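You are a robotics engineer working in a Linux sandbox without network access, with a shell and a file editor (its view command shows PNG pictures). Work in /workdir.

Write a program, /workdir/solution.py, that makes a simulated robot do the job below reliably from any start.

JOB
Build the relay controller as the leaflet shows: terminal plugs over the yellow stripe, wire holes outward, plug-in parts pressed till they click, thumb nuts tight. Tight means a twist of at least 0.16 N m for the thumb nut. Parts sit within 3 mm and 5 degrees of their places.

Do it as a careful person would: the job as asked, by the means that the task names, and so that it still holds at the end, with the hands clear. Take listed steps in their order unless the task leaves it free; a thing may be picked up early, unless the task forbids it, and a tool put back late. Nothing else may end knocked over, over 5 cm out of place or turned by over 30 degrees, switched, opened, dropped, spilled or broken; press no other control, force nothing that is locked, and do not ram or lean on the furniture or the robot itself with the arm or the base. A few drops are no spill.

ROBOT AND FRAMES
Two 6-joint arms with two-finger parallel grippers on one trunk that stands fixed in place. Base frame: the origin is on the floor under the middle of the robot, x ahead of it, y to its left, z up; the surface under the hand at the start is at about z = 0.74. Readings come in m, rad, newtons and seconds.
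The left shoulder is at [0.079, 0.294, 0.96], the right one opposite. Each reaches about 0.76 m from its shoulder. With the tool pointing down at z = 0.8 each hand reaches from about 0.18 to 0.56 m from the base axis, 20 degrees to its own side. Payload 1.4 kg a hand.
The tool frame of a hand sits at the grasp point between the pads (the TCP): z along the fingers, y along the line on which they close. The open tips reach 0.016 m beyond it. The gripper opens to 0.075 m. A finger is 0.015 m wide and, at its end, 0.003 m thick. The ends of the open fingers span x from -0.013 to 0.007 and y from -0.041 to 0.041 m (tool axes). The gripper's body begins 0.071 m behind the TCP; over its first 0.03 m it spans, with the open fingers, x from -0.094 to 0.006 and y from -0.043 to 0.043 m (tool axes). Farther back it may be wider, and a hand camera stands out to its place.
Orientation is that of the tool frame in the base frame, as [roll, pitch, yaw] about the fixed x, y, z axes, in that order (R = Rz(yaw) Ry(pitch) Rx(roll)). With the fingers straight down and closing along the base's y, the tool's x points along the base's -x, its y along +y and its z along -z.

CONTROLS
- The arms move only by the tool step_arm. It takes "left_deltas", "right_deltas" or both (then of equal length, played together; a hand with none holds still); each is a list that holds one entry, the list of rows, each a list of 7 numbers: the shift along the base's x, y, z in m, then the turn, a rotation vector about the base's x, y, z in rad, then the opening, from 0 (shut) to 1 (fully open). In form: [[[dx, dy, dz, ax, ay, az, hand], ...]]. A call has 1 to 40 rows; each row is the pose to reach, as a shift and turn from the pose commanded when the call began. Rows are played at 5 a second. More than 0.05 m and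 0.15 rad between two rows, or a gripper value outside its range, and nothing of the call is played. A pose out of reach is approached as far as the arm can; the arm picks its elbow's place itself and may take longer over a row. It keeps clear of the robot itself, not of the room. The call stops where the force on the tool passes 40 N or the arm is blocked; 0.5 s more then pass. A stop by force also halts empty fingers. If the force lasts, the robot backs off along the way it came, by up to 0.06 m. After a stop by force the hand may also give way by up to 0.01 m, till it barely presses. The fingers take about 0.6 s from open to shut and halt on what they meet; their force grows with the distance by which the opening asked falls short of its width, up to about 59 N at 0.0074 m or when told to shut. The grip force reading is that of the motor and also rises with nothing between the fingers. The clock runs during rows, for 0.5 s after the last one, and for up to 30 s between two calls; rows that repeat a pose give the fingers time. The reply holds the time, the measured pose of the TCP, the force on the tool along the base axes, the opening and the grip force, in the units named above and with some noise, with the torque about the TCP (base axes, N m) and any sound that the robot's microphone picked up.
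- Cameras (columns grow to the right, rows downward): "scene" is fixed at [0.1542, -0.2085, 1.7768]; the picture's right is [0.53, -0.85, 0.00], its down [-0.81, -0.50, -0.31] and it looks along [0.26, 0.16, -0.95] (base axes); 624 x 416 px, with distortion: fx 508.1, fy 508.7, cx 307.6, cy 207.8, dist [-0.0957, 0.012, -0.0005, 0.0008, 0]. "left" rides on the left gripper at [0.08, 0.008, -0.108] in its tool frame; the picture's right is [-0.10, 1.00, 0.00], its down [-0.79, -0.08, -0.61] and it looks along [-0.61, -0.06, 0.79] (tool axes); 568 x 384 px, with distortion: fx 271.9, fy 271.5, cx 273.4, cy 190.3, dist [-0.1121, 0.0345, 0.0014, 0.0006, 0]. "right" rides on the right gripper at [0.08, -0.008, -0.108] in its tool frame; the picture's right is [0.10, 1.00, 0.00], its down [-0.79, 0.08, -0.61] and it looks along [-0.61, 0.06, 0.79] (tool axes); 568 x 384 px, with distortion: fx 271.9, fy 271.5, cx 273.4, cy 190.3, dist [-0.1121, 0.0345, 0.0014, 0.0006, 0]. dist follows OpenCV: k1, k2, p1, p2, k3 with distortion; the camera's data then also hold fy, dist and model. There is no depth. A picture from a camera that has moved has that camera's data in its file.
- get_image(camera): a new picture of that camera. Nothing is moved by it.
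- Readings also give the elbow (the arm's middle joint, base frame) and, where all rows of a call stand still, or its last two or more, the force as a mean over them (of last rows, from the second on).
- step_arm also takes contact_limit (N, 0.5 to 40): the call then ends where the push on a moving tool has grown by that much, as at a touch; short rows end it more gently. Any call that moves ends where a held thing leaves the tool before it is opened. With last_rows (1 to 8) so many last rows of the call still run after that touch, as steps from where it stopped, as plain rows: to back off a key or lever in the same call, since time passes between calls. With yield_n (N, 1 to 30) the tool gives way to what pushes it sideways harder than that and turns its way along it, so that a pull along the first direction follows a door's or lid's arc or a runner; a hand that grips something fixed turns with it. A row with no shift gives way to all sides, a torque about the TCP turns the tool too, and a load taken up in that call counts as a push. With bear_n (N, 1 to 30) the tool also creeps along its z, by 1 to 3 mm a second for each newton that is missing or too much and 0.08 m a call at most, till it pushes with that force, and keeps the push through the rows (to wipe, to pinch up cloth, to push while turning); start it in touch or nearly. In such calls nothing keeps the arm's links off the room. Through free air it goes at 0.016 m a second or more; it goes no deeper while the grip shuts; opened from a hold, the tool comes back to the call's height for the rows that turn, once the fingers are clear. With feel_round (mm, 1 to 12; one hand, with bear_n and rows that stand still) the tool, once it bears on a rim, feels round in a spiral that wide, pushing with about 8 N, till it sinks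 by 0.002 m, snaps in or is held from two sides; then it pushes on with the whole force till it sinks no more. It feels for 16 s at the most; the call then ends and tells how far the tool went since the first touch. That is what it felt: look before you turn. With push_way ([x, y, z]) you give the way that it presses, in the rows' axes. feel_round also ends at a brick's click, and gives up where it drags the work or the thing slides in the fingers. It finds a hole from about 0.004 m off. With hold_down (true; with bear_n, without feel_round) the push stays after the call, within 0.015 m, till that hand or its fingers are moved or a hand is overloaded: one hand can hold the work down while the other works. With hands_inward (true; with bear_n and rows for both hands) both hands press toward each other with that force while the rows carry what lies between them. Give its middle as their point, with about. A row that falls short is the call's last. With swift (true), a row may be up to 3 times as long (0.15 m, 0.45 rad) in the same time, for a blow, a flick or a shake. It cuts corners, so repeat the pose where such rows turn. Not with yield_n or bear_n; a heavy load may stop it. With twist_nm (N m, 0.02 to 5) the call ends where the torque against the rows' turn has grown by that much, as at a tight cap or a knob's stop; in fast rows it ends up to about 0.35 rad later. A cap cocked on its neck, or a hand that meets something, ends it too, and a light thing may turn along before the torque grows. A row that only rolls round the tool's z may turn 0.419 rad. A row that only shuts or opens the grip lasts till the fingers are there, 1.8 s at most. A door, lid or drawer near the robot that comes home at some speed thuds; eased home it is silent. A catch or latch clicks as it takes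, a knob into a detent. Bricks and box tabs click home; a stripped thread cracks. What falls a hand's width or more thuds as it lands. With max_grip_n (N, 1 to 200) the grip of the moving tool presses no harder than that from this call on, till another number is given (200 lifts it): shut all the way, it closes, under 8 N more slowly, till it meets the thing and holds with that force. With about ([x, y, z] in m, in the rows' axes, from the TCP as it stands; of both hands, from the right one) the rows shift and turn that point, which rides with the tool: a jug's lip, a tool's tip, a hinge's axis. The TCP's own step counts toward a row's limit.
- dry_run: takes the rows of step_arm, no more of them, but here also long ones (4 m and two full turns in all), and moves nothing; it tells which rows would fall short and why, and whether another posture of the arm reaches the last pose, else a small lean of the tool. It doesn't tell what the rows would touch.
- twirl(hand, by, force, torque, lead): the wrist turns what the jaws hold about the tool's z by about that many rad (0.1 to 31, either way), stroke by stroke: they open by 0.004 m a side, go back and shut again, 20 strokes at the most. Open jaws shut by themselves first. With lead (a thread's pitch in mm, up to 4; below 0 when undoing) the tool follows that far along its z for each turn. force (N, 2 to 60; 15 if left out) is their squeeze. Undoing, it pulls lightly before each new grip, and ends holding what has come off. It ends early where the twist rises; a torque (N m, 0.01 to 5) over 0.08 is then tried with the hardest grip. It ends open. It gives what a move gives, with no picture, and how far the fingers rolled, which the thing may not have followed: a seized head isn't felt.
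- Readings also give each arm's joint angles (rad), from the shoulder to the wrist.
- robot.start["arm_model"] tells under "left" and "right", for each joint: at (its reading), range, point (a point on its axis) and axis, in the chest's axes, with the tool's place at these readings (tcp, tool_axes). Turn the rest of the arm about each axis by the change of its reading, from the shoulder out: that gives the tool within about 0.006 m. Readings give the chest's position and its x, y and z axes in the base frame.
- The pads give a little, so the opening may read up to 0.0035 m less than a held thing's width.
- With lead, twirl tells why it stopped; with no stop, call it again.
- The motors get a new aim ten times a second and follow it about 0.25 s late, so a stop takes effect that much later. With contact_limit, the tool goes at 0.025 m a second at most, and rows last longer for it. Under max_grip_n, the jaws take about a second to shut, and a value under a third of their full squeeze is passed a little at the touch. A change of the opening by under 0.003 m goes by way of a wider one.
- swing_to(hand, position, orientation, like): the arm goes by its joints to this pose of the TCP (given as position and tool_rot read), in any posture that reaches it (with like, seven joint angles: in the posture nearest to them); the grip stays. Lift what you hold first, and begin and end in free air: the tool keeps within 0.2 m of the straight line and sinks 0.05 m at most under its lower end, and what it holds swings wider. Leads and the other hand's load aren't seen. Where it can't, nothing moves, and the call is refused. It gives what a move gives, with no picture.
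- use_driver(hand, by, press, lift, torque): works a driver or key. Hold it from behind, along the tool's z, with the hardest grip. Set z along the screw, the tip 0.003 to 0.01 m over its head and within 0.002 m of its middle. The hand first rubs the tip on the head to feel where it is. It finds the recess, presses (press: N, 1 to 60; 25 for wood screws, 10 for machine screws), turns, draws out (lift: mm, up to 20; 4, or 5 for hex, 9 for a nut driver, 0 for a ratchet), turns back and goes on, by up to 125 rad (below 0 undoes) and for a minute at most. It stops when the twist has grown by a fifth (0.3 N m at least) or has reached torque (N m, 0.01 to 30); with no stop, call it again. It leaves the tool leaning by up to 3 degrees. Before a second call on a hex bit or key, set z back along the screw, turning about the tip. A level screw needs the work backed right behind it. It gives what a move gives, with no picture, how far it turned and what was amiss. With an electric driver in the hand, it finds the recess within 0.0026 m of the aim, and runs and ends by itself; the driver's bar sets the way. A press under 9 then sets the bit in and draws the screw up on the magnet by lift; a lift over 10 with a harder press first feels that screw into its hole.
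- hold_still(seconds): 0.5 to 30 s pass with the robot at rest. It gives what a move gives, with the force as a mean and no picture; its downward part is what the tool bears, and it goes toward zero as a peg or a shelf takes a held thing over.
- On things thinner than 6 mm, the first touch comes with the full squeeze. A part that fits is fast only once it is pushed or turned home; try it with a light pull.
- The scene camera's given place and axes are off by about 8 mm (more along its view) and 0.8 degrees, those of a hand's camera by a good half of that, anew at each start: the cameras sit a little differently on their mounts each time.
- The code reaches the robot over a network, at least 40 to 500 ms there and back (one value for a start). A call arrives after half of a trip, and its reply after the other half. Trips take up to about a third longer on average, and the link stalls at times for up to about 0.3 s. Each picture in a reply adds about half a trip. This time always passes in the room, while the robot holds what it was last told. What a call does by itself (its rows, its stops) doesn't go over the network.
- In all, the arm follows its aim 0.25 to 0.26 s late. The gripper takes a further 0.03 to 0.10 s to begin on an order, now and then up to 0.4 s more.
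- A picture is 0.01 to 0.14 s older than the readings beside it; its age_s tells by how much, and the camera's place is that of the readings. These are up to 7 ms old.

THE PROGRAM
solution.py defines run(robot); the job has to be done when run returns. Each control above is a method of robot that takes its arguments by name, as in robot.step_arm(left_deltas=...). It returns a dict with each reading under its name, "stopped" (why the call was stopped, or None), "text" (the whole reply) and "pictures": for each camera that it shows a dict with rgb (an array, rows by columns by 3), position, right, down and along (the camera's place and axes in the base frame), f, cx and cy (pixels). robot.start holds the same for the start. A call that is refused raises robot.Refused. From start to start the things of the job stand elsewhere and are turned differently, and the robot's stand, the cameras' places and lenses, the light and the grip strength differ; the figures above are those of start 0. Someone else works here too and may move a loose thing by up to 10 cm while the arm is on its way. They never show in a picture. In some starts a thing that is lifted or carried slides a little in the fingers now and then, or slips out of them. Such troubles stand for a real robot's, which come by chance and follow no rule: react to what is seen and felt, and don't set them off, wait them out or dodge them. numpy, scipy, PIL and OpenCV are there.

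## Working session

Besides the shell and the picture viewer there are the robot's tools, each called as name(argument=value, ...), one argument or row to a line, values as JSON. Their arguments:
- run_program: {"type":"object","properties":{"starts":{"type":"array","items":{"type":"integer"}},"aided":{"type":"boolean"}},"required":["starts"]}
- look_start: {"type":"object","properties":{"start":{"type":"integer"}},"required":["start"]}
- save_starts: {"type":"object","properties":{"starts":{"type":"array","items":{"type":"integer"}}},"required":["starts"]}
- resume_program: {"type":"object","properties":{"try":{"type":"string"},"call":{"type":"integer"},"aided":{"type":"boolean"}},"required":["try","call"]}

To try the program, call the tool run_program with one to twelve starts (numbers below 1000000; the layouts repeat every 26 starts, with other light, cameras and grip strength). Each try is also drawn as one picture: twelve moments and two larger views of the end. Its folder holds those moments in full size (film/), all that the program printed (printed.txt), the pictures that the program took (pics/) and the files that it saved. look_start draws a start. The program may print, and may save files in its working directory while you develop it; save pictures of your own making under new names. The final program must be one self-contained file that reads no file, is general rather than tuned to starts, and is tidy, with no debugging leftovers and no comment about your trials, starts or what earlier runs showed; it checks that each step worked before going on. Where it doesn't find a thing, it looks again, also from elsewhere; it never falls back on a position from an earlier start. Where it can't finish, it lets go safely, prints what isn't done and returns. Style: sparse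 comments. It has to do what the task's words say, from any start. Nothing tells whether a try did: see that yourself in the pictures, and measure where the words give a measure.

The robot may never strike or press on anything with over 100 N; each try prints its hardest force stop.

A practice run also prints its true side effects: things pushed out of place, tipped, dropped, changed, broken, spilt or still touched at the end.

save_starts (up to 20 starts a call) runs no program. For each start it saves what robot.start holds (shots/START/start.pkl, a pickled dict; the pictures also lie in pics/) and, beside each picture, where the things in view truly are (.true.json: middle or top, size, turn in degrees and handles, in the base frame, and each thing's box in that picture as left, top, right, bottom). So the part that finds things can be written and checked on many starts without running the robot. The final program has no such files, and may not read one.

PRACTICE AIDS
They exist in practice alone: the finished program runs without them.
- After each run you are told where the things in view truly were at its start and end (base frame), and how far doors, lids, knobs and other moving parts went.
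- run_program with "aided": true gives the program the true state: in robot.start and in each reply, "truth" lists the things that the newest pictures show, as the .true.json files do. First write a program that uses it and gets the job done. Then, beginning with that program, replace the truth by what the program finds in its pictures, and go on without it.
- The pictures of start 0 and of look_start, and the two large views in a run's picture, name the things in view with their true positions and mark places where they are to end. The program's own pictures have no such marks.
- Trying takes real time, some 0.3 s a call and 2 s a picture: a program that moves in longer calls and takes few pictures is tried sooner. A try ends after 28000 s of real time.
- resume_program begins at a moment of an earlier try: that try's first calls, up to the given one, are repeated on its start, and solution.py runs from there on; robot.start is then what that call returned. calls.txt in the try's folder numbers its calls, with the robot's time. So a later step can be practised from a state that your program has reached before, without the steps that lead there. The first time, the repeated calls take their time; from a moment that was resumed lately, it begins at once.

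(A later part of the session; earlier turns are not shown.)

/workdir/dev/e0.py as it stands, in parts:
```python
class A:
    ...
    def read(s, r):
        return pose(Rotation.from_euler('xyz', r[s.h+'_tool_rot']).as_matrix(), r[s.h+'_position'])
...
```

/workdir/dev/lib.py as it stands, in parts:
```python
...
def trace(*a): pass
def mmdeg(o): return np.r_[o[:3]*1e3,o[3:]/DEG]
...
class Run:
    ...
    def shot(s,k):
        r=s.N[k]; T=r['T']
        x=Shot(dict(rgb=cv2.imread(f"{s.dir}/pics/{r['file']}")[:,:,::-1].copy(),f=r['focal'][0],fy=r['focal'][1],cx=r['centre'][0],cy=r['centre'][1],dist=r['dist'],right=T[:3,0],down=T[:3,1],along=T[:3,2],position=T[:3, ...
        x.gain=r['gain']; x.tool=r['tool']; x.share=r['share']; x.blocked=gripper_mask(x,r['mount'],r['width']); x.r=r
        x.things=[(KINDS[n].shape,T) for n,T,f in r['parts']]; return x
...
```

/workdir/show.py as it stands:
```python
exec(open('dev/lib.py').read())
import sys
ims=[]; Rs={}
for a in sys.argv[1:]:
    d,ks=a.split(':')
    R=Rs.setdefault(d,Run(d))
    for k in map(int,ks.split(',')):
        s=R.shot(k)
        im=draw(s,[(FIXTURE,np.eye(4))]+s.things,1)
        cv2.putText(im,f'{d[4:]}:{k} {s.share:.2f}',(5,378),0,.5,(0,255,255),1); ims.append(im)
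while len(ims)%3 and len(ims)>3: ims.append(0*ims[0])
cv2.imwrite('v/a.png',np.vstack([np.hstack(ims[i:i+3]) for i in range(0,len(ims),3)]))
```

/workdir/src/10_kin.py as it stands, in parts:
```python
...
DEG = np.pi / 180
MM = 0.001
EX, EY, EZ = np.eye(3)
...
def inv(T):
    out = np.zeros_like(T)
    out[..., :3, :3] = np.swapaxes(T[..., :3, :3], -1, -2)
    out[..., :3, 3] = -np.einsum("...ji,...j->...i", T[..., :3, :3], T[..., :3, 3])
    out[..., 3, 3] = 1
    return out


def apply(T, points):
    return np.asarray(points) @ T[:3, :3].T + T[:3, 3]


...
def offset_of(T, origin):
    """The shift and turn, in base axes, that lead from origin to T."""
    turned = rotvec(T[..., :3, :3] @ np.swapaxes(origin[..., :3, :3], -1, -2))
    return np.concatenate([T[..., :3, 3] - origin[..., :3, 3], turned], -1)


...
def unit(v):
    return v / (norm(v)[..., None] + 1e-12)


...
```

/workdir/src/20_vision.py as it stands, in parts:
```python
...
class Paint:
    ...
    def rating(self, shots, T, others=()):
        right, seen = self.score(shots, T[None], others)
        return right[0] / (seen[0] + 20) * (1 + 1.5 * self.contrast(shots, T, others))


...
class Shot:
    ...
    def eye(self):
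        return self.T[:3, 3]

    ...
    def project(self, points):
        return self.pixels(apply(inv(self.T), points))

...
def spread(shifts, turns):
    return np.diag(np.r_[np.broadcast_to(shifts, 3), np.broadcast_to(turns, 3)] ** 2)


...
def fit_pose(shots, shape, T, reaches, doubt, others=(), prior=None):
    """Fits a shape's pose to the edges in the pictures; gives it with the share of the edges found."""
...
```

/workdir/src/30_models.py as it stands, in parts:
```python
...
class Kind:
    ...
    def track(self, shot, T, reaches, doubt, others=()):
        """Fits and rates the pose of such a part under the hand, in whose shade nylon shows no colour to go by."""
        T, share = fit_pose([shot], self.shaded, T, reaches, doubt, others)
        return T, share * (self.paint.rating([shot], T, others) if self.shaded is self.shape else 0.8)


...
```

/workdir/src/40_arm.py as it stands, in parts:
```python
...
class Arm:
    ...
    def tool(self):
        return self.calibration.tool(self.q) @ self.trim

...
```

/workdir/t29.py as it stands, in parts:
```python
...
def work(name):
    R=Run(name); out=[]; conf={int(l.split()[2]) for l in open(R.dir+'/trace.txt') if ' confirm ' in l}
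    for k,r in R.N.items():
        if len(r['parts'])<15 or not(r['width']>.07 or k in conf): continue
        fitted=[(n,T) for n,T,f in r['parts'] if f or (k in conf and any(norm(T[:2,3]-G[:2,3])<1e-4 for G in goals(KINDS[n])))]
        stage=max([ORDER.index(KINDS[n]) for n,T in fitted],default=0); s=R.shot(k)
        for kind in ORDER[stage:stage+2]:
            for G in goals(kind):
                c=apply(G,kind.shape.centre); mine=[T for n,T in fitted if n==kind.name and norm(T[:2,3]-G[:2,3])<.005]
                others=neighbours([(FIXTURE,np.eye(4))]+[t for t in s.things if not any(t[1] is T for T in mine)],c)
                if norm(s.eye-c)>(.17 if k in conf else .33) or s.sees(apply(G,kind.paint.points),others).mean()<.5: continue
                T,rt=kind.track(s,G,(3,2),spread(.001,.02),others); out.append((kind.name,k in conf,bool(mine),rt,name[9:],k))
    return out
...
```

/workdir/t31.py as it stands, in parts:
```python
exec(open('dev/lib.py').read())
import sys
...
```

View /workdir/v/a.png

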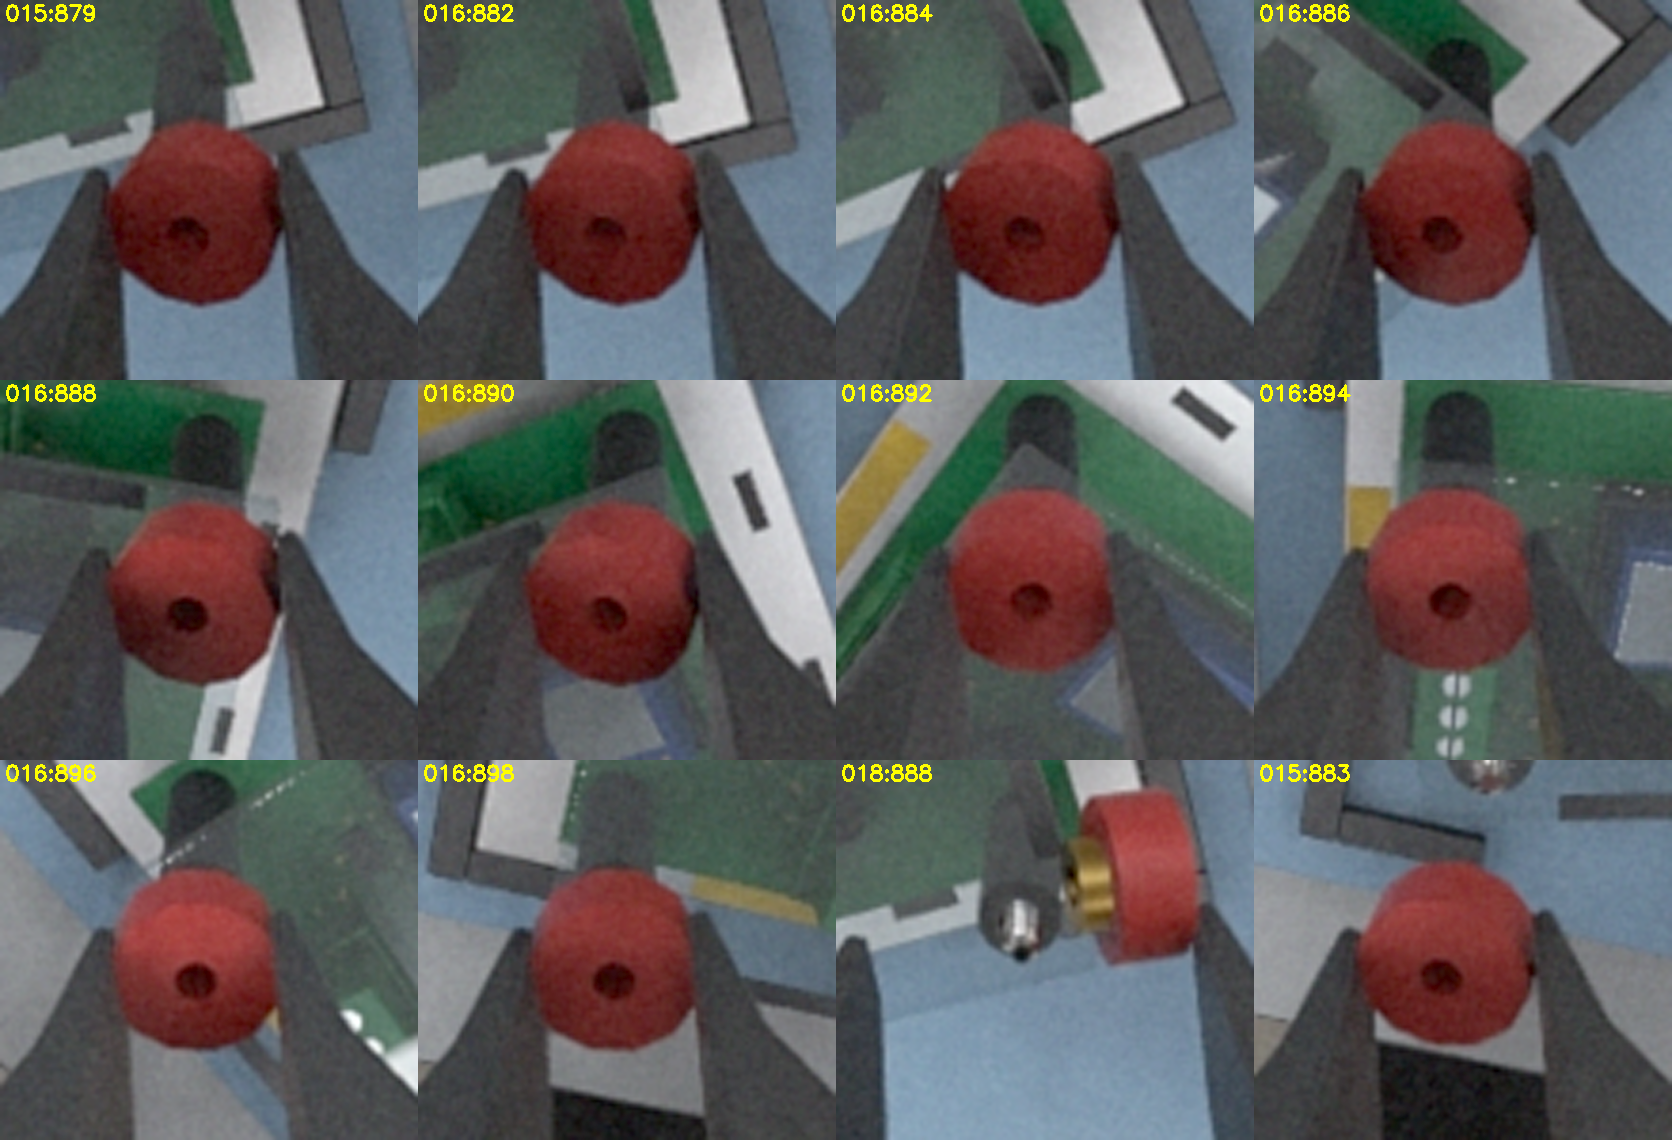

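```bash
cd /workdir; cat > t33.py <<'E'
exec(open('dev/lib.py').read())
ims=[]
for d in sorted(glob.glob('runs/015_*'))+['runs/013_start17']:
    T=[l.split() for l in open(d+'/trace.txt')]; nut=False; ks=[]
    for i,w in enumerate(T):
        if len(w)<5: continue
        if w[3]=='====': nut=w[4]=='thumb'
        if w[3]=='gripped': wd=w[4]
        if nut and w[3]=='dive' and w[4]=='0': ks.append((int(w[2]),wd[:4],' '.join(w[-3:])))
    if not ks: continue
    R=Run(d[5:])
    for k,wd,land in ks[:2 if d.endswith('t3') else 4]:
        s=R.shot(k); H=s.r['held'][0]; 
        F,sh=fit_pose([s],NUT.shape,H,(5,3,2),spread(0.002,0.15))
        ax=(inv(s.tool)@F)[:3,2]
        uv=s.project(apply(H,NUT.pinch)).astype(int)
        im=cv2.imread(f"{R.dir}/pics/{s.r['file']}")[uv[1]-32:uv[1]+32,uv[0]-32:uv[0]+32]; im=cv2.resize(im,None,fx=3,fy=3,interpolation=cv2.INTER_CUBIC); im=np.uint8(255*(im/255)**.6)
        cv2.putText(im,f'{d[14:]}:{k} {s.r["hand"][0]} w{wd}',(2,14),0,.5,(0,255,255),1); cv2.putText(im,'%.0f %.0f %s'%(ax[0]/DEG,ax[1]/DEG,land),(2,186),0,.45,(0,255,255),1); ims.append(im)
while len(ims)%9: ims.append(0*ims[0])
cv2.imwrite('v/a.png',np.vstack([np.hstack(ims[i:i+9]) for i in range(0,len(ims),9)]))
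E
python t33.py
```

```text
(no output)
```

View /workdir/v/a.png

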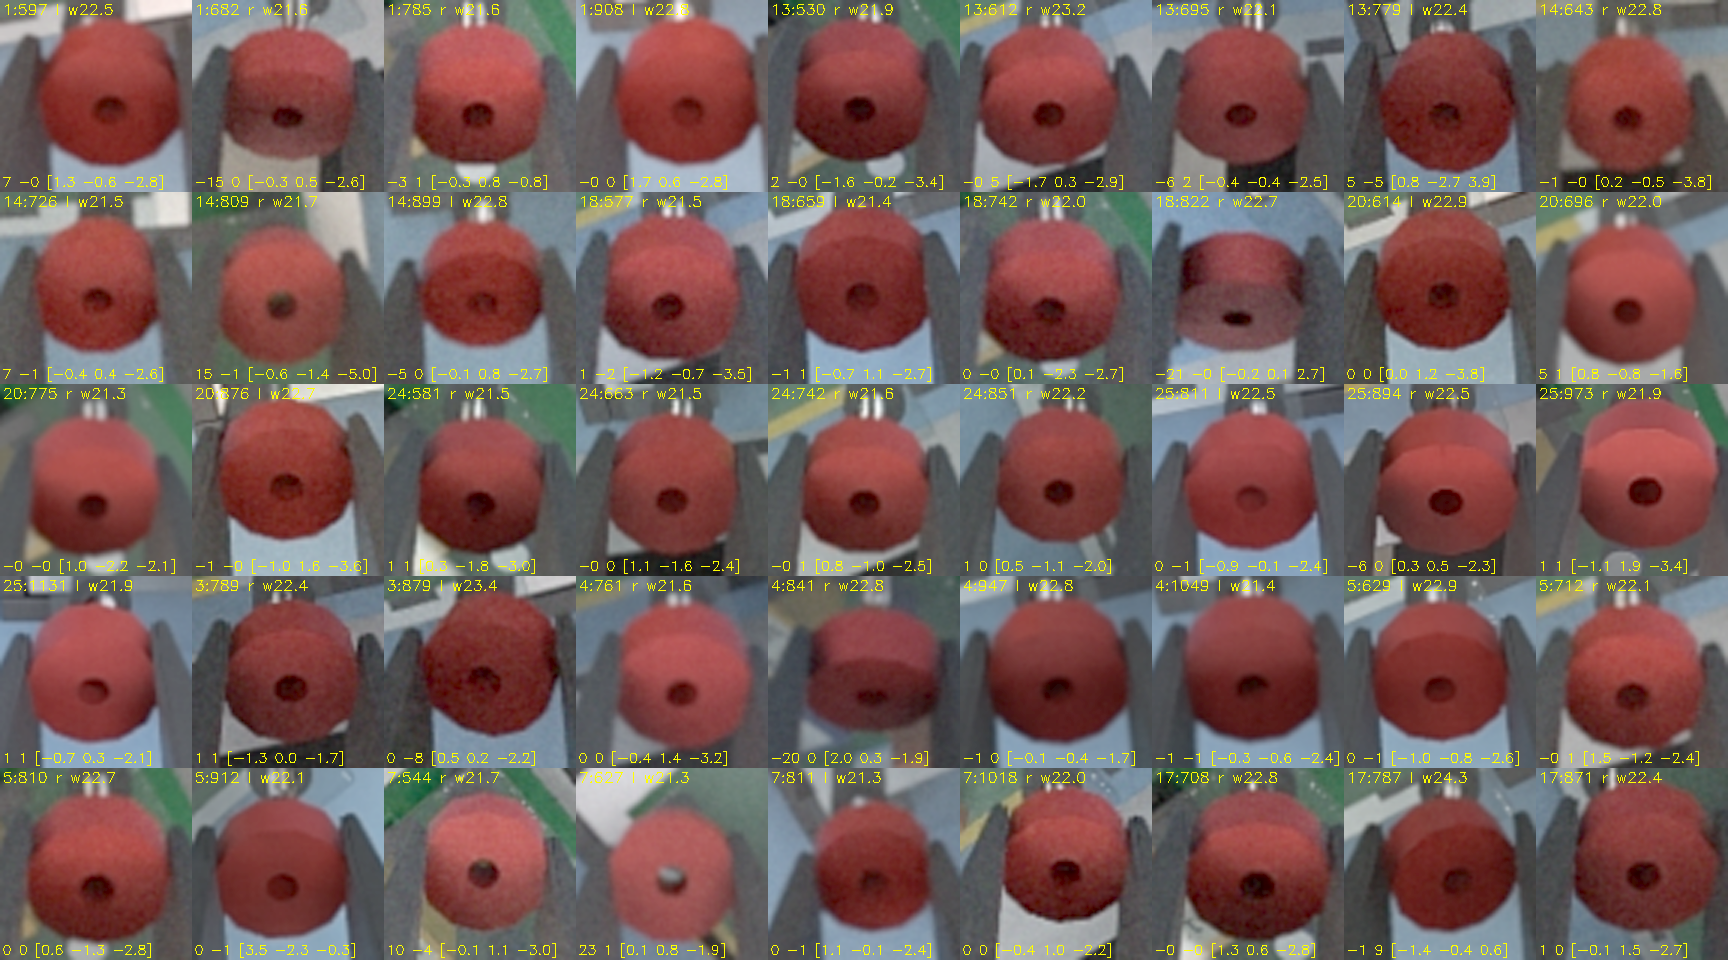

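```bash
cd /workdir; sed -n '/^class Matches/,$p' src/20_vision.py; cat > t34.py <<'E'
exec(open('dev/lib.py').read())
R=Run('015_start13')
for k in (777,779):
    s=R.shot(k); T=s.r['held'][0]; kind=NUT
    across, pivot = s.tool[:3, 1], s.tool @ TO_PINCH
    ahead = unit(np.cross(across, EZ)); up = np.cross(ahead, across)
    axes = np.kron(np.eye(2), np.column_stack([ahead, across, up]))
    slid=axes @ spread(np.array((0.1, 0.5, 2)) * MM, (0.004, 0.03, 0.01)) @ axes.T
    for reaches in ((5,3,2),(3,2),(2,),(2,2)):
        F,r=kind.track(s,T,reaches,slid); print(k,reaches,mmdeg(offset_of(F,T)),r,kind.paint.rating([s],F))
E
python t34.py
```

```text
class Matches:
    """Edge samples of a shape, each paired with the edge that the picture shows across it."""

    def __init__(self, shot, shape, T, reach, others=()):
        self.shot = shot
        owner, points, along, out, outline = shape.edges(apply(inv(T), shot.eye))
        world = apply(T, points)
        uv = shot.project(world)
        tangent = unit(shot.project(world + 1e-4 * along @ T[:3, :3].T) - uv)
        normal = tangent[:, ::-1] * [1, -1]
        normal *= np.sign(((shot.project(world + 1e-4 * out @ T[:3, :3].T) - uv) * normal).sum(1))[:, None]
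        keep = shot.sees(world, others, uv)
        self.owner, self.points, self.normal, self.outline, uv, tangent = (
            a[keep] for a in (owner, points, normal, outline, uv, tangent))
        self.worth = shape.weight[self.owner] * np.where(self.outline, 1, 0.5)
        self.target, self.weight = uv, np.zeros(len(uv))
        if len(uv):
            self.search(shape, uv, tangent, reach)

    def search(self, shape, uv, tangent, reach):
        steps = np.arange(-np.ceil(reach) - 3, np.ceil(reach) + 4)
        line = uv[:, None] + steps[:, None] * self.normal[:, None]
        rgb = sum(self.shot.colours(line + t * tangent[:, None]) for t in (-1, 0, 1)) / 3
        slope = norm(rgb[:, 2:] - rgb[:, :-2])
        before, here, after = slope[:, 1:-3], slope[:, 2:-2], slope[:, 3:-1]
        hsv = to_hsv(rgb)
        inner = likeness_each(hsv, shape.colour[self.owner])
        outer = likeness_each(hsv, np.where(self.outline, shape.outside[self.owner], shape.colour[self.owner]))
        fit = np.maximum(inner[:, 1:-5], inner[:, 2:-4]) * np.maximum(outer[:, 5:-1], outer[:, 6:])
        fit *= 1 - 0.5 * inner[:, 6:] * self.outline[:, None]
        contrast = here / (0.15 + rgb[:, 3:-3].max(-1))
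        quality = fit * contrast ** 2 / (contrast ** 2 + 0.01) * (here >= before) * (here > after)
        quality *= self.shot.shows(line[:, 3:-3])
        best = np.argmax(quality * np.exp(-0.7 * (steps[3:-3] / reach) ** 2), 1)
        k = np.arange(len(uv)), best
        light = rgb[k[0][:, None], best[:, None] + np.arange(1, 6)] ** GAMMA
        before, here, after = norm(light[:, 2:] - light[:, :-2]).T
        offset = steps[3:-3][best] + np.clip(0.5 * (after - before) / np.maximum(2 * here - after - before, 1e-6), -1, 1)
        self.weight = np.where(quality[k] > 0.1, np.minimum(1.5 * quality[k], 1), 0) * self.worth
        self.target = uv + np.where(self.weight > 0, offset, 0)[:, None] * self.normal

    def misses(self, T, camera=None):
        local = apply(inv(self.shot.T if camera is None else camera) @ T, self.points)
        return ((self.shot.pixels(local) - self.target) * self.normal).sum(1)

    def slopes(self, T, about, camera=None):
        """How the misses grow as the shape shifts and turns about a point, in base axes."""
        back = inv(self.shot.T if camera is None else camera)
        world = apply(T, self.points)
        local = apply(back, world)
        moved = self.shot.pixels(local[:, None] + 1e-5 * back[:3, :3].T) - self.shot.pixels(local)[:, None]
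        grad = (moved * self.normal[:, None]).sum(-1) / 1e-5
        return np.c_[grad, np.cross(world - about, grad)]

    def support(self, T, camera=None):
        return (self.weight * np.exp(-0.5 * self.misses(T, camera) ** 2)).sum()


def robust(misses, scale):
    return 1 / (1 + (misses / scale) ** 2) ** 2


def spread(shifts, turns):
    return np.diag(np.r_[np.broadcast_to(shifts, 3), np.broadcast_to(turns, 3)] ** 2)


def fit_camera(shots, scenery, reaches, doubt, others=(), least=5):
    """Fits the pose that these pictures share to shapes at known poses.

    Gives the pose, the information that the pictures hold on it, and the share of the edges found."""
    start = camera = shots[0].T
    prior = np.linalg.inv(doubt)
    for reach in reaches:
        found = [(Matches(shot_at(shot, camera), shape, T, reach, [*others, *(o for o in scenery if o[1] is not T)]), T)
                 for shape, T in scenery for shot in shots]
        for _ in range(3):
            J = -np.vstack([m.slopes(T, camera[:3, 3], camera) for m, T in found])
            misses = np.concatenate([m.misses(T, camera) for m, T in found])
            w = np.concatenate([m.weight for m, _ in found]) * robust(misses, 0.5 + 0.35 * reach)
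            info = J.T @ (J * w[:, None])
            pull = J.T @ (w * misses) + prior @ offset_of(camera, start)
            camera = moved_by(camera, -np.linalg.solve(info + prior, pull))
    matched = sum(m.support(T, camera) for m, T in found)
    return camera, info, matched / (sum(m.worth.sum() for m, _ in found) + least)


def fit_pose(shots, shape, T, reaches, doubt, others=(), prior=None):
    """Fits a shape's pose to the edges in the pictures; gives it with the share of the edges found."""
    to_centre = pose(p=shape.centre)
    start, pull = (T if prior is None else prior) @ to_centre, np.linalg.inv(doubt)
    for reach in reaches:
        found = [Matches(shot, shape, T, reach, others) for shot in shots]
        for _ in range(2):
            centre = T @ to_centre
            J = np.vstack([m.slopes(T, centre[:3, 3]) for m in found])
            misses = np.concatenate([m.misses(T) for m in found])
            w = np.concatenate([m.weight for m in found]) * robust(misses, 0.5 + 0.35 * reach)
            step = np.linalg.solve(J.T @ (J * w[:, None]) + pull, J.T @ (w * misses) + pull @ offset_of(centre, start))
            T = moved_by(centre, -step) @ inv(to_centre)
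    return T, sum(m.support(T) for m in found) / (sum(m.worth.sum() for m in found) + 5)


def shot_at(shot, camera):
    view = copy.copy(shot)
    view.T = camera
    return view

777 (5, 3, 2) [ 0.01  0.03 -1.67  0.38 -0.07 -0.  ] 0.7557915652814287 1.231075932085182
777 (3, 2) [-0.    0.03 -1.67  0.36 -0.06 -0.  ] 0.7598451258868715 1.2310274343115495
777 (2,) [ 0.02 -0.01 -1.63  0.08 -0.01 -0.  ] 0.7229155130554119 1.235425676342783
777 (2, 2) [-0.01  0.02 -1.65  0.31 -0.05 -0.  ] 0.7617386664919801 1.2309482147306916
779 (5, 3, 2) [-0.8   0.08  2.23 -0.69  0.13 -0.  ] 0.6353604256412272 1.1853359214530221
779 (3, 2) [-0.73  0.08  2.03 -0.52  0.1  -0.  ] 0.6003802347092712 1.1691727102892346
779 (2,) [-0.26  0.01  0.86 -0.35  0.06 -0.  ] 0.3087451218744257 1.077095291376876
779 (2, 2) [-0.56  0.07  1.67 -0.34  0.06 -0.  ] 0.49576028102718345 1.1549890661851132
```

```bash
cd /workdir; grep -n -A22 "goal <52.5 80.0 18.6" runs/015_start20/trace.txt | cut -c1-170 | head -30; echo; sed -n '/==== short/,$p' runs/015_start12/trace.txt | grep -n -B9 -A8 "MISHAP" | cut -c1-170 | head -30; echo; grep -B7 -A5 CUT runs/015_start24/trace.txt | cut -c1-170; grep -h confirm runs/015_*/trace.txt | awk '{print $5,$NF}' | sort -k1,1 -k2,2n | awk '{a[$1]=a[$1]" "substr($2,2,3)} END{for(k in a)print k,a[k]}'
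```

```text
258: 482  810.6 531 goal <52.5 80.0 18.6 | 0.0 0.0 180.0> 1.885 <-22.0 152.0 0.0 | 0.0 0.0 180.0> 5.210
259- 485  816.0 534 sense 0.811 0.440 False [-0.2 0.0 0.7 -0.0 -1.7 0.0] <51.7 78.4 81.1 | -1.0 0.7 -179.9>
260- 487  819.5 536 sense 0.792 0.441 False [-0.2 0.0 0.2 -0.0 -0.9 0.0] <53.4 79.2 74.0 | -0.6 0.7 179.9>
261- 487  819.5 536 over [0.9 -0.8 7.0 0.6 -0.7 -0.1]
262- 488  822.7 536 dive 0 [0.0 0.0] [0.0 0.0] [3.6 2.9 -3.9]
263- 489  825.0 536 lowered [4.1 2.5 1.7 0.9 -0.9 -0.3]
264- 491  831.0 536 lowered [4.0 3.0 1.9 0.8 -1.0 -0.1]
265- 493  836.9 536 lowered [4.9 2.4 1.6 0.5 -1.1 0.1]
266- 496  842.8 546 sense 0.774 0.124 True [1.2 -0.1 -0.8 -0.0 0.1 0.0] <56.6 81.4 20.8 | -0.6 1.2 179.9>
267- 499  846.5 549 confirm long spacer 0.219
268- 505  853.6 555 confirm long spacer 0.081
269- 505  853.6 555 confirm long spacer 0.101
270- 511  861.9 561 inspect long spacer 2 0.085 0.884 <50.3 80.7 17.5 | -0.0 -4.6 164.2>
271- 514  868.9 564 inspect long spacer 3 0.132 0.943 <51.5 78.5 19.0 | 0.0 -4.1 -103.3>
272- 517  873.5 567 inspect long spacer 4 0.226 0.966 <53.5 79.0 18.6 | 0.0 -0.0 124.9>
273- 523  881.4 574 inspect cover 2 0.495 0.867 <-14.8 -245.2 8.8 | -0.0 -0.1 0.2>
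274- 523  881.4 574 ==== cover right 0.203 0.011 <-14.8 -245.2 8.8 | -0.0 -0.1 0.2> <-14.9 -245.2 29.8 | -180.0 0.1 -179.8>
275- 526  885.1 577 track 0.634 0.599 [-0.2 0.2 -0.0 0.0 0.0 -0.1]
276- 527  887.8 577 down [1.6 -0.1 0.4]
277- 528  887.8 579 track 0.623 0.509 [-0.1 -0.1 -0.0 0.0 0.0 0.0]
278- 528  887.8 579 miss [1.8 -0.2 0.2]
279- 529  890.3 579 gripped 20.900 22.000
280- 530  890.3 581 sense 0.621 0.516 True [-0.4 0.1 -0.0 -0.1 -0.2 -0.1] <-14.9 -244.8 8.3 | -0.1 -0.2 0.1>

47- 128  160.2 150 confirm short spacer 0.439
48- 134  169.8 157 inspect short spacer 2 0.685 1.075 <284.6 -252.2 -8.0 | 0.0 -0.0 -154.9>
49- 134  169.8 157 ==== short spacer right 6.449 0.011 <284.6 -252.2 -8.0 | 0.0 -0.0 -154.9> <279.7 -250.4 10.3 | -180.0 35.0 160.1>
50- 137  174.2 160 track 0.065 0.456 [-2.6 3.4 -0.0 0.0 0.0 0.0]
51- 138  176.1 160 down [-0.8 2.3 -4.2]
52- 139  176.1 162 track 0.334 0.426 [-1.1 -0.8 -0.0 0.0 0.0 0.6]
53- 139  176.1 162 miss [-1.4 3.1 -3.4]
54- 140  177.7 162 miss [1.7 -0.5 -1.1]
55- 141  179.2 162 gripped 0.000 12.800
56: 141  179.2 162 MISHAP the short spacer isn't in the fingers
57- 155  190.6 180 sought short spacer [0.3 -0.2 -0.0] <269.5 -79.1 -4.6 | -0.0 -78.6 179.9>
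58- 161  199.9 186 inspect short spacer 2 0.000 0.216 <275.4 -79.1 -3.4 | 0.0 0.0 0.0>
59- 173  208.6 199 sought short spacer [0.3 -0.1 -0.0] <266.9 -73.2 -1.7 | 0.0 -73.1 -169.6>
60- 179  218.8 206 inspect short spacer 2 0.133 0.457 <277.2 -53.8 -7.5 | 0.0 -67.3 84.5>
61- 182  221.7 209 inspect short spacer 3 0.113 0.406 <274.5 -53.8 -2.4 | -0.0 -74.5 79.9>
62- 185  226.5 213 inspect short spacer 4 0.098 0.244 <267.7 -72.5 -3.3 | 0.0 -61.3 -179.9>
63- 197  236.6 225 sought short spacer [0.3 -0.1 0.0]
64- 248  283.9 280 sought short spacer None

 447  644.0 493 sense 0.834 0.788 True [-1.0 -0.2 -0.2 0.0 1.4 0.0] <220.2 151.6 -12.1 | 0.4 -1.2 -130.7>
 447  644.0 493 goal <52.5 80.0 18.6 | 0.0 0.0 -165.0> 0.292 <-22.0 152.0 0.0 | 0.0 0.0 180.0> 4.337
 450  648.0 496 sense 0.814 0.766 False [0.4 0.1 -0.5 -0.0 1.0 -0.0] <52.0 78.7 83.7 | 0.3 -0.8 -165.1>
 452  651.2 499 sense 0.822 0.847 False [-0.2 0.0 0.1 -0.0 -0.6 -0.0] <52.6 79.0 75.1 | -0.4 0.4 -164.9>
 452  651.2 499 over [0.1 -1.0 8.1 0.5 -0.2 0.1]
 453  653.7 499 dive 0 [0.0 0.0] [0.0 0.0] [0.2 0.1 -4.5]
 454  655.9 499 lowered [-1.3 -5.1 40.8 -3.1 0.5 0.3]
 456  661.2 499 CUT stopped in row 9 (left hand): the force on the tool passed its limit at 40 N (the readings are from after the stop); the commanded pose is now the mea
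 456  661.2 499 lowered [1.2 -11.2 26.8 -3.6 0.0 0.1]
 458  667.1 499 lowered [1.2 -10.2 24.6 -3.0 -0.3 -0.3]
 461  672.6 508 sense 0.706 0.672 True [-1.0 0.1 -0.2 -0.0 -2.1 -0.0] <52.2 72.6 20.6 | -0.5 1.4 -165.6>
 463  674.9 510 sense 0.817 0.860 False [-0.3 -0.1 -0.4 -0.0 -1.2 -0.0] <52.6 72.8 71.4 | -1.7 2.1 -165.6>
 466  680.3 510 over [-0.3 0.5 6.6 0.2 -0.1 -0.0]
 467  682.2 510 dive 1 [-1.0 -0.5] [0.1 0.0] [-0.8 -0.8 -4.8]
 468  684.4 510 lowered [-2.4 -2.9 40.7 -3.4 1.6 0.4]
 470  690.4 510 lowered [-0.9 -5.9 41.1 -3.8 1.0 0.2]
 472  695.8 510 CUT stopped in row 9 (left hand): the force on the tool passed its limit at 40 N (the readings are from after the stop); the commanded pose is now the mea
 472  695.8 510 lowered [2.7 -8.7 32.0 -4.3 0.4 0.3]
 475  701.7 523 sense 0.754 0.829 True [-0.1 -0.0 -0.0 -0.0 -0.3 0.0] <56.9 72.3 50.9 | 3.5 -0.8 -164.5>
 477  703.6 525 sense 0.771 0.910 False [0.0 -0.0 -0.2 -0.0 -0.2 0.0] <55.5 72.8 69.7 | 2.9 -0.8 -164.6>
 480  708.8 525 over [-0.7 0.5 7.5 0.1 0.2 -0.1]
 481  710.8 525 dive 2 [0.0 1.5] [0.2 -0.1] [-0.3 1.3 -8.9]
board  .51 .52 .53 .54 .55 .57 .57 .58 .58 .64 .64
short  .19 .25 .29 .35 .35 .37 .37 .38 .38 .39 .39 .39 .39 .39 .39 .39 .40 .41 .41 .41 .41 .41 .41 .42 .42 .43 .43 .43 .43 .43 .44 .44 .44 .44 .44 .45 .45 .45 .46 .47 .47 .47 .47 .47 .47 .47 .48 .49 .49 .49
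long  .08 .10 .21 .45 .48 .52 .54 .54 .56 .57 .57 .58 .58 .61 .62 .62 .62 .63 .65 .67 .68 .70 .70 .71 .71 .73 .74 .74 .76 .76 .76 .77 .77 .80 .81 .82 .82 .83 .84 .84 .85 .86 .86 .87 .87 .03
cover  .61 .61 .61 .62 .64 .68 .70 .70 .72 .73 .73
```

```bash
cd /workdir; python - <<'E'
import glob,re,collections,numpy as np
S=collections.defaultdict(list)
for d in sorted(glob.glob('runs/015_*')):
    T=[l.replace('[',' ').replace(']',' ').split() for l in open(d+'/trace.txt')]
    for i,w in enumerate(T):
        if len(w)<5: continue
        if w[3]=='====': kind=w[4]
        if w[3]=='dive' and kind!='thumb':
            n=T[i+1]; ok=n[3]=='press' and 'snap' in ' '.join(n) or n[3]=='lowered' and float(n[6])<3
            S[kind,'ok' if ok else n[3] if n[3] in('lowered','press') else 'miss'].append(float(w[-1]))
        if w[3]=='sense' and T[i-1][3]=='lowered':
            p=np.array([float(w[-7][1:]),float(w[-6])]); S[kind,'xy'].append(round(float(min(np.hypot(*p),np.hypot(*(abs(p)-(52.5,80))))),1))
        if w[3]=='sense' and T[i-1][3]=='gripped' and kind in('long','short'):
            z=float(w[-5]); S['pickz',kind].append(z)
for k in sorted(S): print(k,*sorted(S[k]))
E
grep -n -B8 "447  644.0 493 sense" runs/015_start24/trace.txt | cut -c1-170; grep -B6 -A3 CUT runs/015_start3/trace.txt | cut -c1-150 | head -90
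```

```text
('board', 'ok') -14.7 -13.8 -13.6 -13.4 -13.3 -13.1 -12.5 -12.3 -12.3 -12.2 -11.5
('board', 'xy') 0.1 0.2 0.3 0.8 0.8 0.8 0.9 0.9 0.9 1.1 1.1
('cover', 'ok') -10.5 -10.4 -10.1 -9.8 -9.8 -9.8 -9.8 -9.8 -9.6 -9.6 -8.4
('cover', 'xy') 0.0 0.2 0.3 0.4 0.5 0.6 0.9 0.9 0.9 1.1 1.2
('green', 'miss') -1.9 -1.6 -1.5
('green', 'ok') -7.3 -7.1 -6.6 -6.4 -6.3 -5.8 -5.8 -5.7 -5.0 -5.0 -4.9
('long', 'lowered') -8.8 -8.5 -4.8 -4.5
('long', 'miss') -2.3 -2.3 -1.6 -0.5 4.4 4.5 4.8 4.8 5.3
('long', 'ok') -10.4 -10.2 -10.2 -10.0 -9.8 -9.6 -9.5 -9.5 -9.5 -9.5 -9.4 -9.3 -9.3 -9.2 -9.2 -9.1 -9.0 -8.9 -8.9 -8.9 -8.9 -8.9 -8.8 -8.7 -8.4 -8.4 -8.4 -8.3 -8.2 -8.2 -8.0 -8.0 -7.8 -7.8 -7.7 -7.6 -7.6 -7.6 -7.5 -7.2 -7.1 -3.9
('long', 'xy') 0.1 0.3 0.3 0.4 0.4 0.4 0.4 0.4 0.4 0.5 0.5 0.5 0.6 0.6 0.6 0.6 0.6 0.6 0.6 0.7 0.7 0.8 0.8 0.8 0.8 0.8 0.9 0.9 0.9 0.9 0.9 0.9 1.0 1.0 1.1 1.1 1.3 1.4 1.4 1.7 1.7 2.2 3.0 4.3 7.4 8.9
('orange', 'miss') -7.1 -2.8 -2.5
('orange', 'ok') -6.4 -6.3 -6.3 -6.1 -5.9 -5.9 -5.8 -5.6 -4.6 -4.0
('pickz', 'long') -12.1 -8.4 -8.4 -8.4 -8.4 -8.3 -8.2 -8.2 -8.2 -7.7 -7.7 -7.3 -7.1 -2.8 -2.2 -1.0 -0.9 -0.9 -0.9 -0.8 -0.6 -0.6 -0.5 -0.5 -0.5 -0.4 -0.3 -0.3 -0.3 -0.3 -0.2 -0.2 -0.2 -0.1 -0.1 0.0 0.0 -0.0 0.1 0.1 0.2 0.3 0.4 0.6 4.4 6.8
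('pickz', 'short') -8.6 -8.5 -8.4 -8.3 -8.2 -8.2 -8.0 -7.9 -7.9 -7.8 -7.6 -7.5 -2.1 -2.1 -1.6 -1.0 -0.8 -0.7 -0.7 -0.6 -0.6 -0.6 -0.4 -0.4 -0.4 -0.4 -0.4 -0.4 -0.3 -0.3 -0.2 -0.2 -0.2 -0.2 -0.2 -0.2 -0.2 -0.1 -0.1 -0.1 -0.1 -0.1 0.0 0.1 0.1 0.1 0.1 0.2 0.2 0.3 0.3 0.3 0.4 4.4 5.9
('processor', 'miss') -6.1 -5.7 -1.4
('processor', 'ok') -7.0 -7.0 -6.6 -6.3 -6.2 -6.1 -5.8 -5.3 -5.2
('relay', 'miss') -5.7 -5.5 -2.4 -2.3 -1.6 1.8
('relay', 'ok') -7.4 -7.3 -7.1 -7.0 -7.0 -6.8 -6.8 -6.7 -6.6 -6.6 -6.5 -6.4 -6.3 -6.2 -6.2 -6.2 -6.1 -6.0 -6.0 -6.0 -5.9 -5.8 -5.8 -5.8 -5.7 -5.7 -5.5 -5.2 -3.5 -2.9 -2.4
('short', 'lowered') -9.7 -3.5
('short', 'miss') -1.3 -1.2 -0.9 -0.2 0.3
('short', 'ok') -10.4 -10.4 -10.2 -10.2 -10.1 -9.7 -9.6 -9.5 -9.5 -9.5 -9.4 -9.4 -9.3 -9.2 -9.2 -9.1 -9.1 -9.1 -9.0 -9.0 -9.0 -8.9 -8.9 -8.9 -8.9 -8.8 -8.7 -8.7 -8.7 -8.7 -8.7 -8.6 -8.4 -8.4 -8.3 -8.3 -8.3 -8.2 -8.2 -8.1 -8.1 -8.0 -8.0 -7.9 -7.9 -7.9 -7.8 -5.7
('short', 'xy') 0.0 0.2 0.3 0.3 0.3 0.4 0.4 0.4 0.4 0.4 0.4 0.4 0.5 0.5 0.5 0.5 0.5 0.6 0.6 0.6 0.6 0.6 0.6 0.7 0.7 0.7 0.7 0.7 0.8 0.8 0.8 0.8 0.8 0.8 0.9 1.0 1.0 1.0 1.0 1.1 1.1 1.2 1.3 1.4 1.5 1.6 2.2 2.5 3.7 10.9
232- 434  623.6 480 ==== long spacer left 1.499 0.011 <221.6 149.2 -8.0 | 0.0 -0.0 -130.8> <221.5 150.8 25.9 | 180.0 -10.0 -85.8>
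233- 440  634.5 486 track 0.856 1.042 [0.7 0.6 0.0 -0.0 0.0 -0.0]
234- 441  637.6 486 down [0.6 0.3 -2.6]
235- 442  637.6 488 track 0.809 1.029 [-0.1 0.1 0.0 -0.0 0.0 0.0]
236- 442  637.6 488 miss [3.7 0.7 -2.3]
237- 443  641.1 488 miss [-1.4 1.6 3.5]
238- 444  642.4 488 miss [0.3 1.9 0.8]
239- 445  644.0 488 gripped 11.600 12.800
240: 447  644.0 493 sense 0.834 0.788 True [-1.0 -0.2 -0.2 0.0 1.4 0.0] <220.2 151.6 -12.1 | 0.4 -1.2 -130.7>
 338  534.3 382 inspect relay 3 0.230 0.302 <217.4 -106.9 -9.3 | 12.4 -13.3 149.1>
 341  540.0 385 inspect relay 4 0.233 0.290 <218.4 -104.4 -4.1 | 9.7 -13.6 141.4>
 341  540.0 385 ==== relay right 4.918 0.011 <218.4 -104.4 -4.1 | 9.7 -13.6 141.4> <222.5 -109.8 23.2 | 163.5 34.1 -138.0>
 346  544.1 390 track 0.425 0.299 [2.7 -0.7 -0.0 0.0 -0.0 4.1]
 347  549.9 390 down [21.4 1.3 16.5]
 349  551.2 393 track 0.215 0.063 [-0.2 -0.2 0.0 -0.0 -0.0 8.9]
 350  554.0 393 CUT stopped in row 6 (right hand): the force on the tool passed its limit at 40 N (the readings are from after the stop); the commande
 350  554.0 393 down [16.8 9.5 2.3]
 350  554.0 393 MISHAP the right arm can't get down to the relay
 351  556.3 393 CUT stopped in row 4 (right hand): the force on the tool passed its limit at 40 N (the readings are from after the stop); the commande
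 360  564.5 405 inspect relay 2 0.093 -0.012 <216.5 -106.8 12.0 | 172.8 17.7 -97.9>
 364  570.4 409 inspect relay 3 0.090 0.245 <222.4 -102.1 -8.9 | 15.1 -4.7 -65.2>
 367  576.4 412 inspect relay 4 0.097 0.139 <222.8 -101.5 -3.6 | -3.0 -3.8 151.1>
--
 597  935.2 651 miss [2.3 -0.8 6.7]
 598  940.8 651 miss [4.7 -7.0 4.6]
 599  944.1 651 miss [4.7 -8.8 3.3]
 601  948.6 651 gripped 0.000 12.800
 601  948.6 651 MISHAP the long spacer isn't in the fingers
 614  963.9 669 sought long spacer [0.2 -0.4 -0.0] <291.4 -293.0 -8.0 | 0.0 -0.0 -173.9> <193.4 -438.6 -1.6 | 0.0 -90.0 -173.0>
 619  971.7 672 CUT stopped in row 11 (right hand): the force on the tool passed its limit at 40 N (the readings are from after the stop); the command
 619  971.7 672 SKIPPED the right arm was held up: stopped in row 11 (right hand): the force on the tool passed its limit at 40 N (the readings are fr
 619  971.7 672 inspect long spacer 1 1.220 1.365 <291.2 -291.5 -8.0 | 0.0 -0.0 -147.6>
 619  971.7 672 ==== long spacer right 2.637 0.011 <291.2 -291.5 -8.0 | 0.0 -0.0 -147.6> <286.7 -291.7 24.8 | -180.0 30.0 -177.6>
 624  975.7 679 track 0.000 0.276 [2.8 -3.6 0.0 0.0 0.0 -0.0]
 625  979.0 679 down [13.7 1.9 12.5]
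 627  980.2 682 track 0.000 1.037 [3.2 0.5 -0.0 0.0 -0.0 -1.2]
 628  983.1 682 CUT stopped in row 7 (right hand): the force on the tool passed its limit at 40 N (the readings are from after the stop); the commande
 628  983.1 682 down [22.4 5.5 7.1]
 628  983.1 682 MISHAP the right arm can't get down to the long spacer
 629  985.5 682 CUT stopped in row 3 (right hand): the force on the tool passed its limit at 40 N (the readings are from after the stop); the commande
 637  996.1 692 inspect long spacer 2 0.679 1.215 <296.3 -291.0 -8.0 | -0.0 -0.0 136.8>
 637  996.1 692 ==== long spacer right 3.474 0.011 <296.3 -291.0 -8.0 | -0.0 -0.0 136.8> <291.7 -288.6 24.4 | 180.0 35.0 151.8>
 641 1000.5 696 track 0.000 1.064 [0.5 1.0 -0.0 -0.0 -0.0 0.0]
```

```bash
cd /workdir; python show.py 015_start3:385,390,393,651,679,682 015_start12:157,160,162; sed -n '/ 590 /,/ 700 /p' runs/015_start3/trace.txt | head -3; awk '$1>=585 && $1<=600 || $1>=641 && $1<=672' runs/015_start3/trace.txt | cut -c1-160
```

```text
 585  921.4 639 inspect long spacer 3 0.521 0.952 <212.7 -406.6 -8.0 | -0.0 -0.0 105.9>
 585  921.4 639 ==== long spacer right 0.749 0.011 <212.7 -406.6 -8.0 | -0.0 -0.0 105.9> <212.7 -406.6 26.0 | 180.0 0.0 -74.1>
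 592  924.7 646 track 0.507 0.001 [-0.1 1.3 0.0 -0.0 -0.0 0.0]
 593  930.0 646 down [11.8 -18.4 -5.1]
 595  931.3 649 track 0.448 0.000 [0.0 0.0 0.0 0.0 0.0 0.0]
 596  935.2 649 down [0.1 -2.2 6.5]
 597  935.2 651 track 0.536 0.027 [-0.4 -1.3 -0.0 0.0 -0.0 -0.0]
 597  935.2 651 miss [2.3 -0.8 6.7]
 598  940.8 651 miss [4.7 -7.0 4.6]
 599  944.1 651 miss [4.7 -8.8 3.3]
 641 1000.5 696 track 0.000 1.064 [0.5 1.0 -0.0 -0.0 -0.0 0.0]
 642 1003.8 696 down [4.7 -2.1 1.7]
 643 1003.8 698 track 0.000 0.616 [-4.4 0.8 -0.0 -0.0 -0.0 -1.2]
 643 1003.8 698 miss [1.2 -0.1 4.4]
 644 1007.2 698 miss [5.2 -1.2 3.0]
 645 1008.9 698 miss [-5.2 1.1 -3.7]
 647 1012.2 698 gripped 11.900 12.800
 648 1012.2 704 sense 0.002 0.573 True [-0.2 -0.2 0.2 -0.0 -0.7 0.0] <291.7 -290.6 -8.4 | -0.1 0.7 135.7>
 648 1012.2 704 goal <52.5 80.0 18.6 | 0.0 0.0 -150.0> 1.892 <-22.0 152.0 0.0 | -0.0 -0.0 -150.0> 5.099
 651 1017.4 707 sense 0.011 0.579 False [-0.2 0.1 0.4 -0.0 -1.1 0.0] <53.2 81.4 84.5 | -0.4 0.8 -150.0>
 653 1020.7 709 sense 0.819 0.576 False [-0.1 -0.0 0.1 -0.0 -0.4 0.0] <53.1 80.0 75.1 | -0.2 0.6 -150.0>
 653 1020.7 709 over [0.6 0.0 8.1 0.5 -0.4 -0.0]
 654 1023.5 709 dive 0 [0.0 0.0] [0.0 0.0] [-1.5 -1.3 -8.8]
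 655 1025.8 709 lowered [-2.4 -1.2 9.5 -0.1 0.1 0.0]
 657 1031.7 709 lowered [-2.3 -1.8 2.6 -0.1 0.1 0.0]
 659 1037.7 709 lowered [-2.2 -1.3 1.8 -0.2 0.1 0.0]
 662 1043.4 718 sense 0.750 0.195 True [-0.3 0.1 0.2 -0.0 0.3 0.0] <50.0 78.3 20.2 | 0.1 -0.7 -150.0>
 665 1046.7 721 confirm long spacer 0.806
 671 1056.9 727 inspect long spacer 2 1.137 1.443 <231.0 -433.3 -1.6 | -0.0 -90.0 7.4>
 671 1056.9 727 ==== long spacer right 6.629 0.011 <231.0 -433.3 -1.6 | -0.0 -90.0 7.4> <199.9 -437.4 9.6 | -180.0 45.0 -172.6>
```

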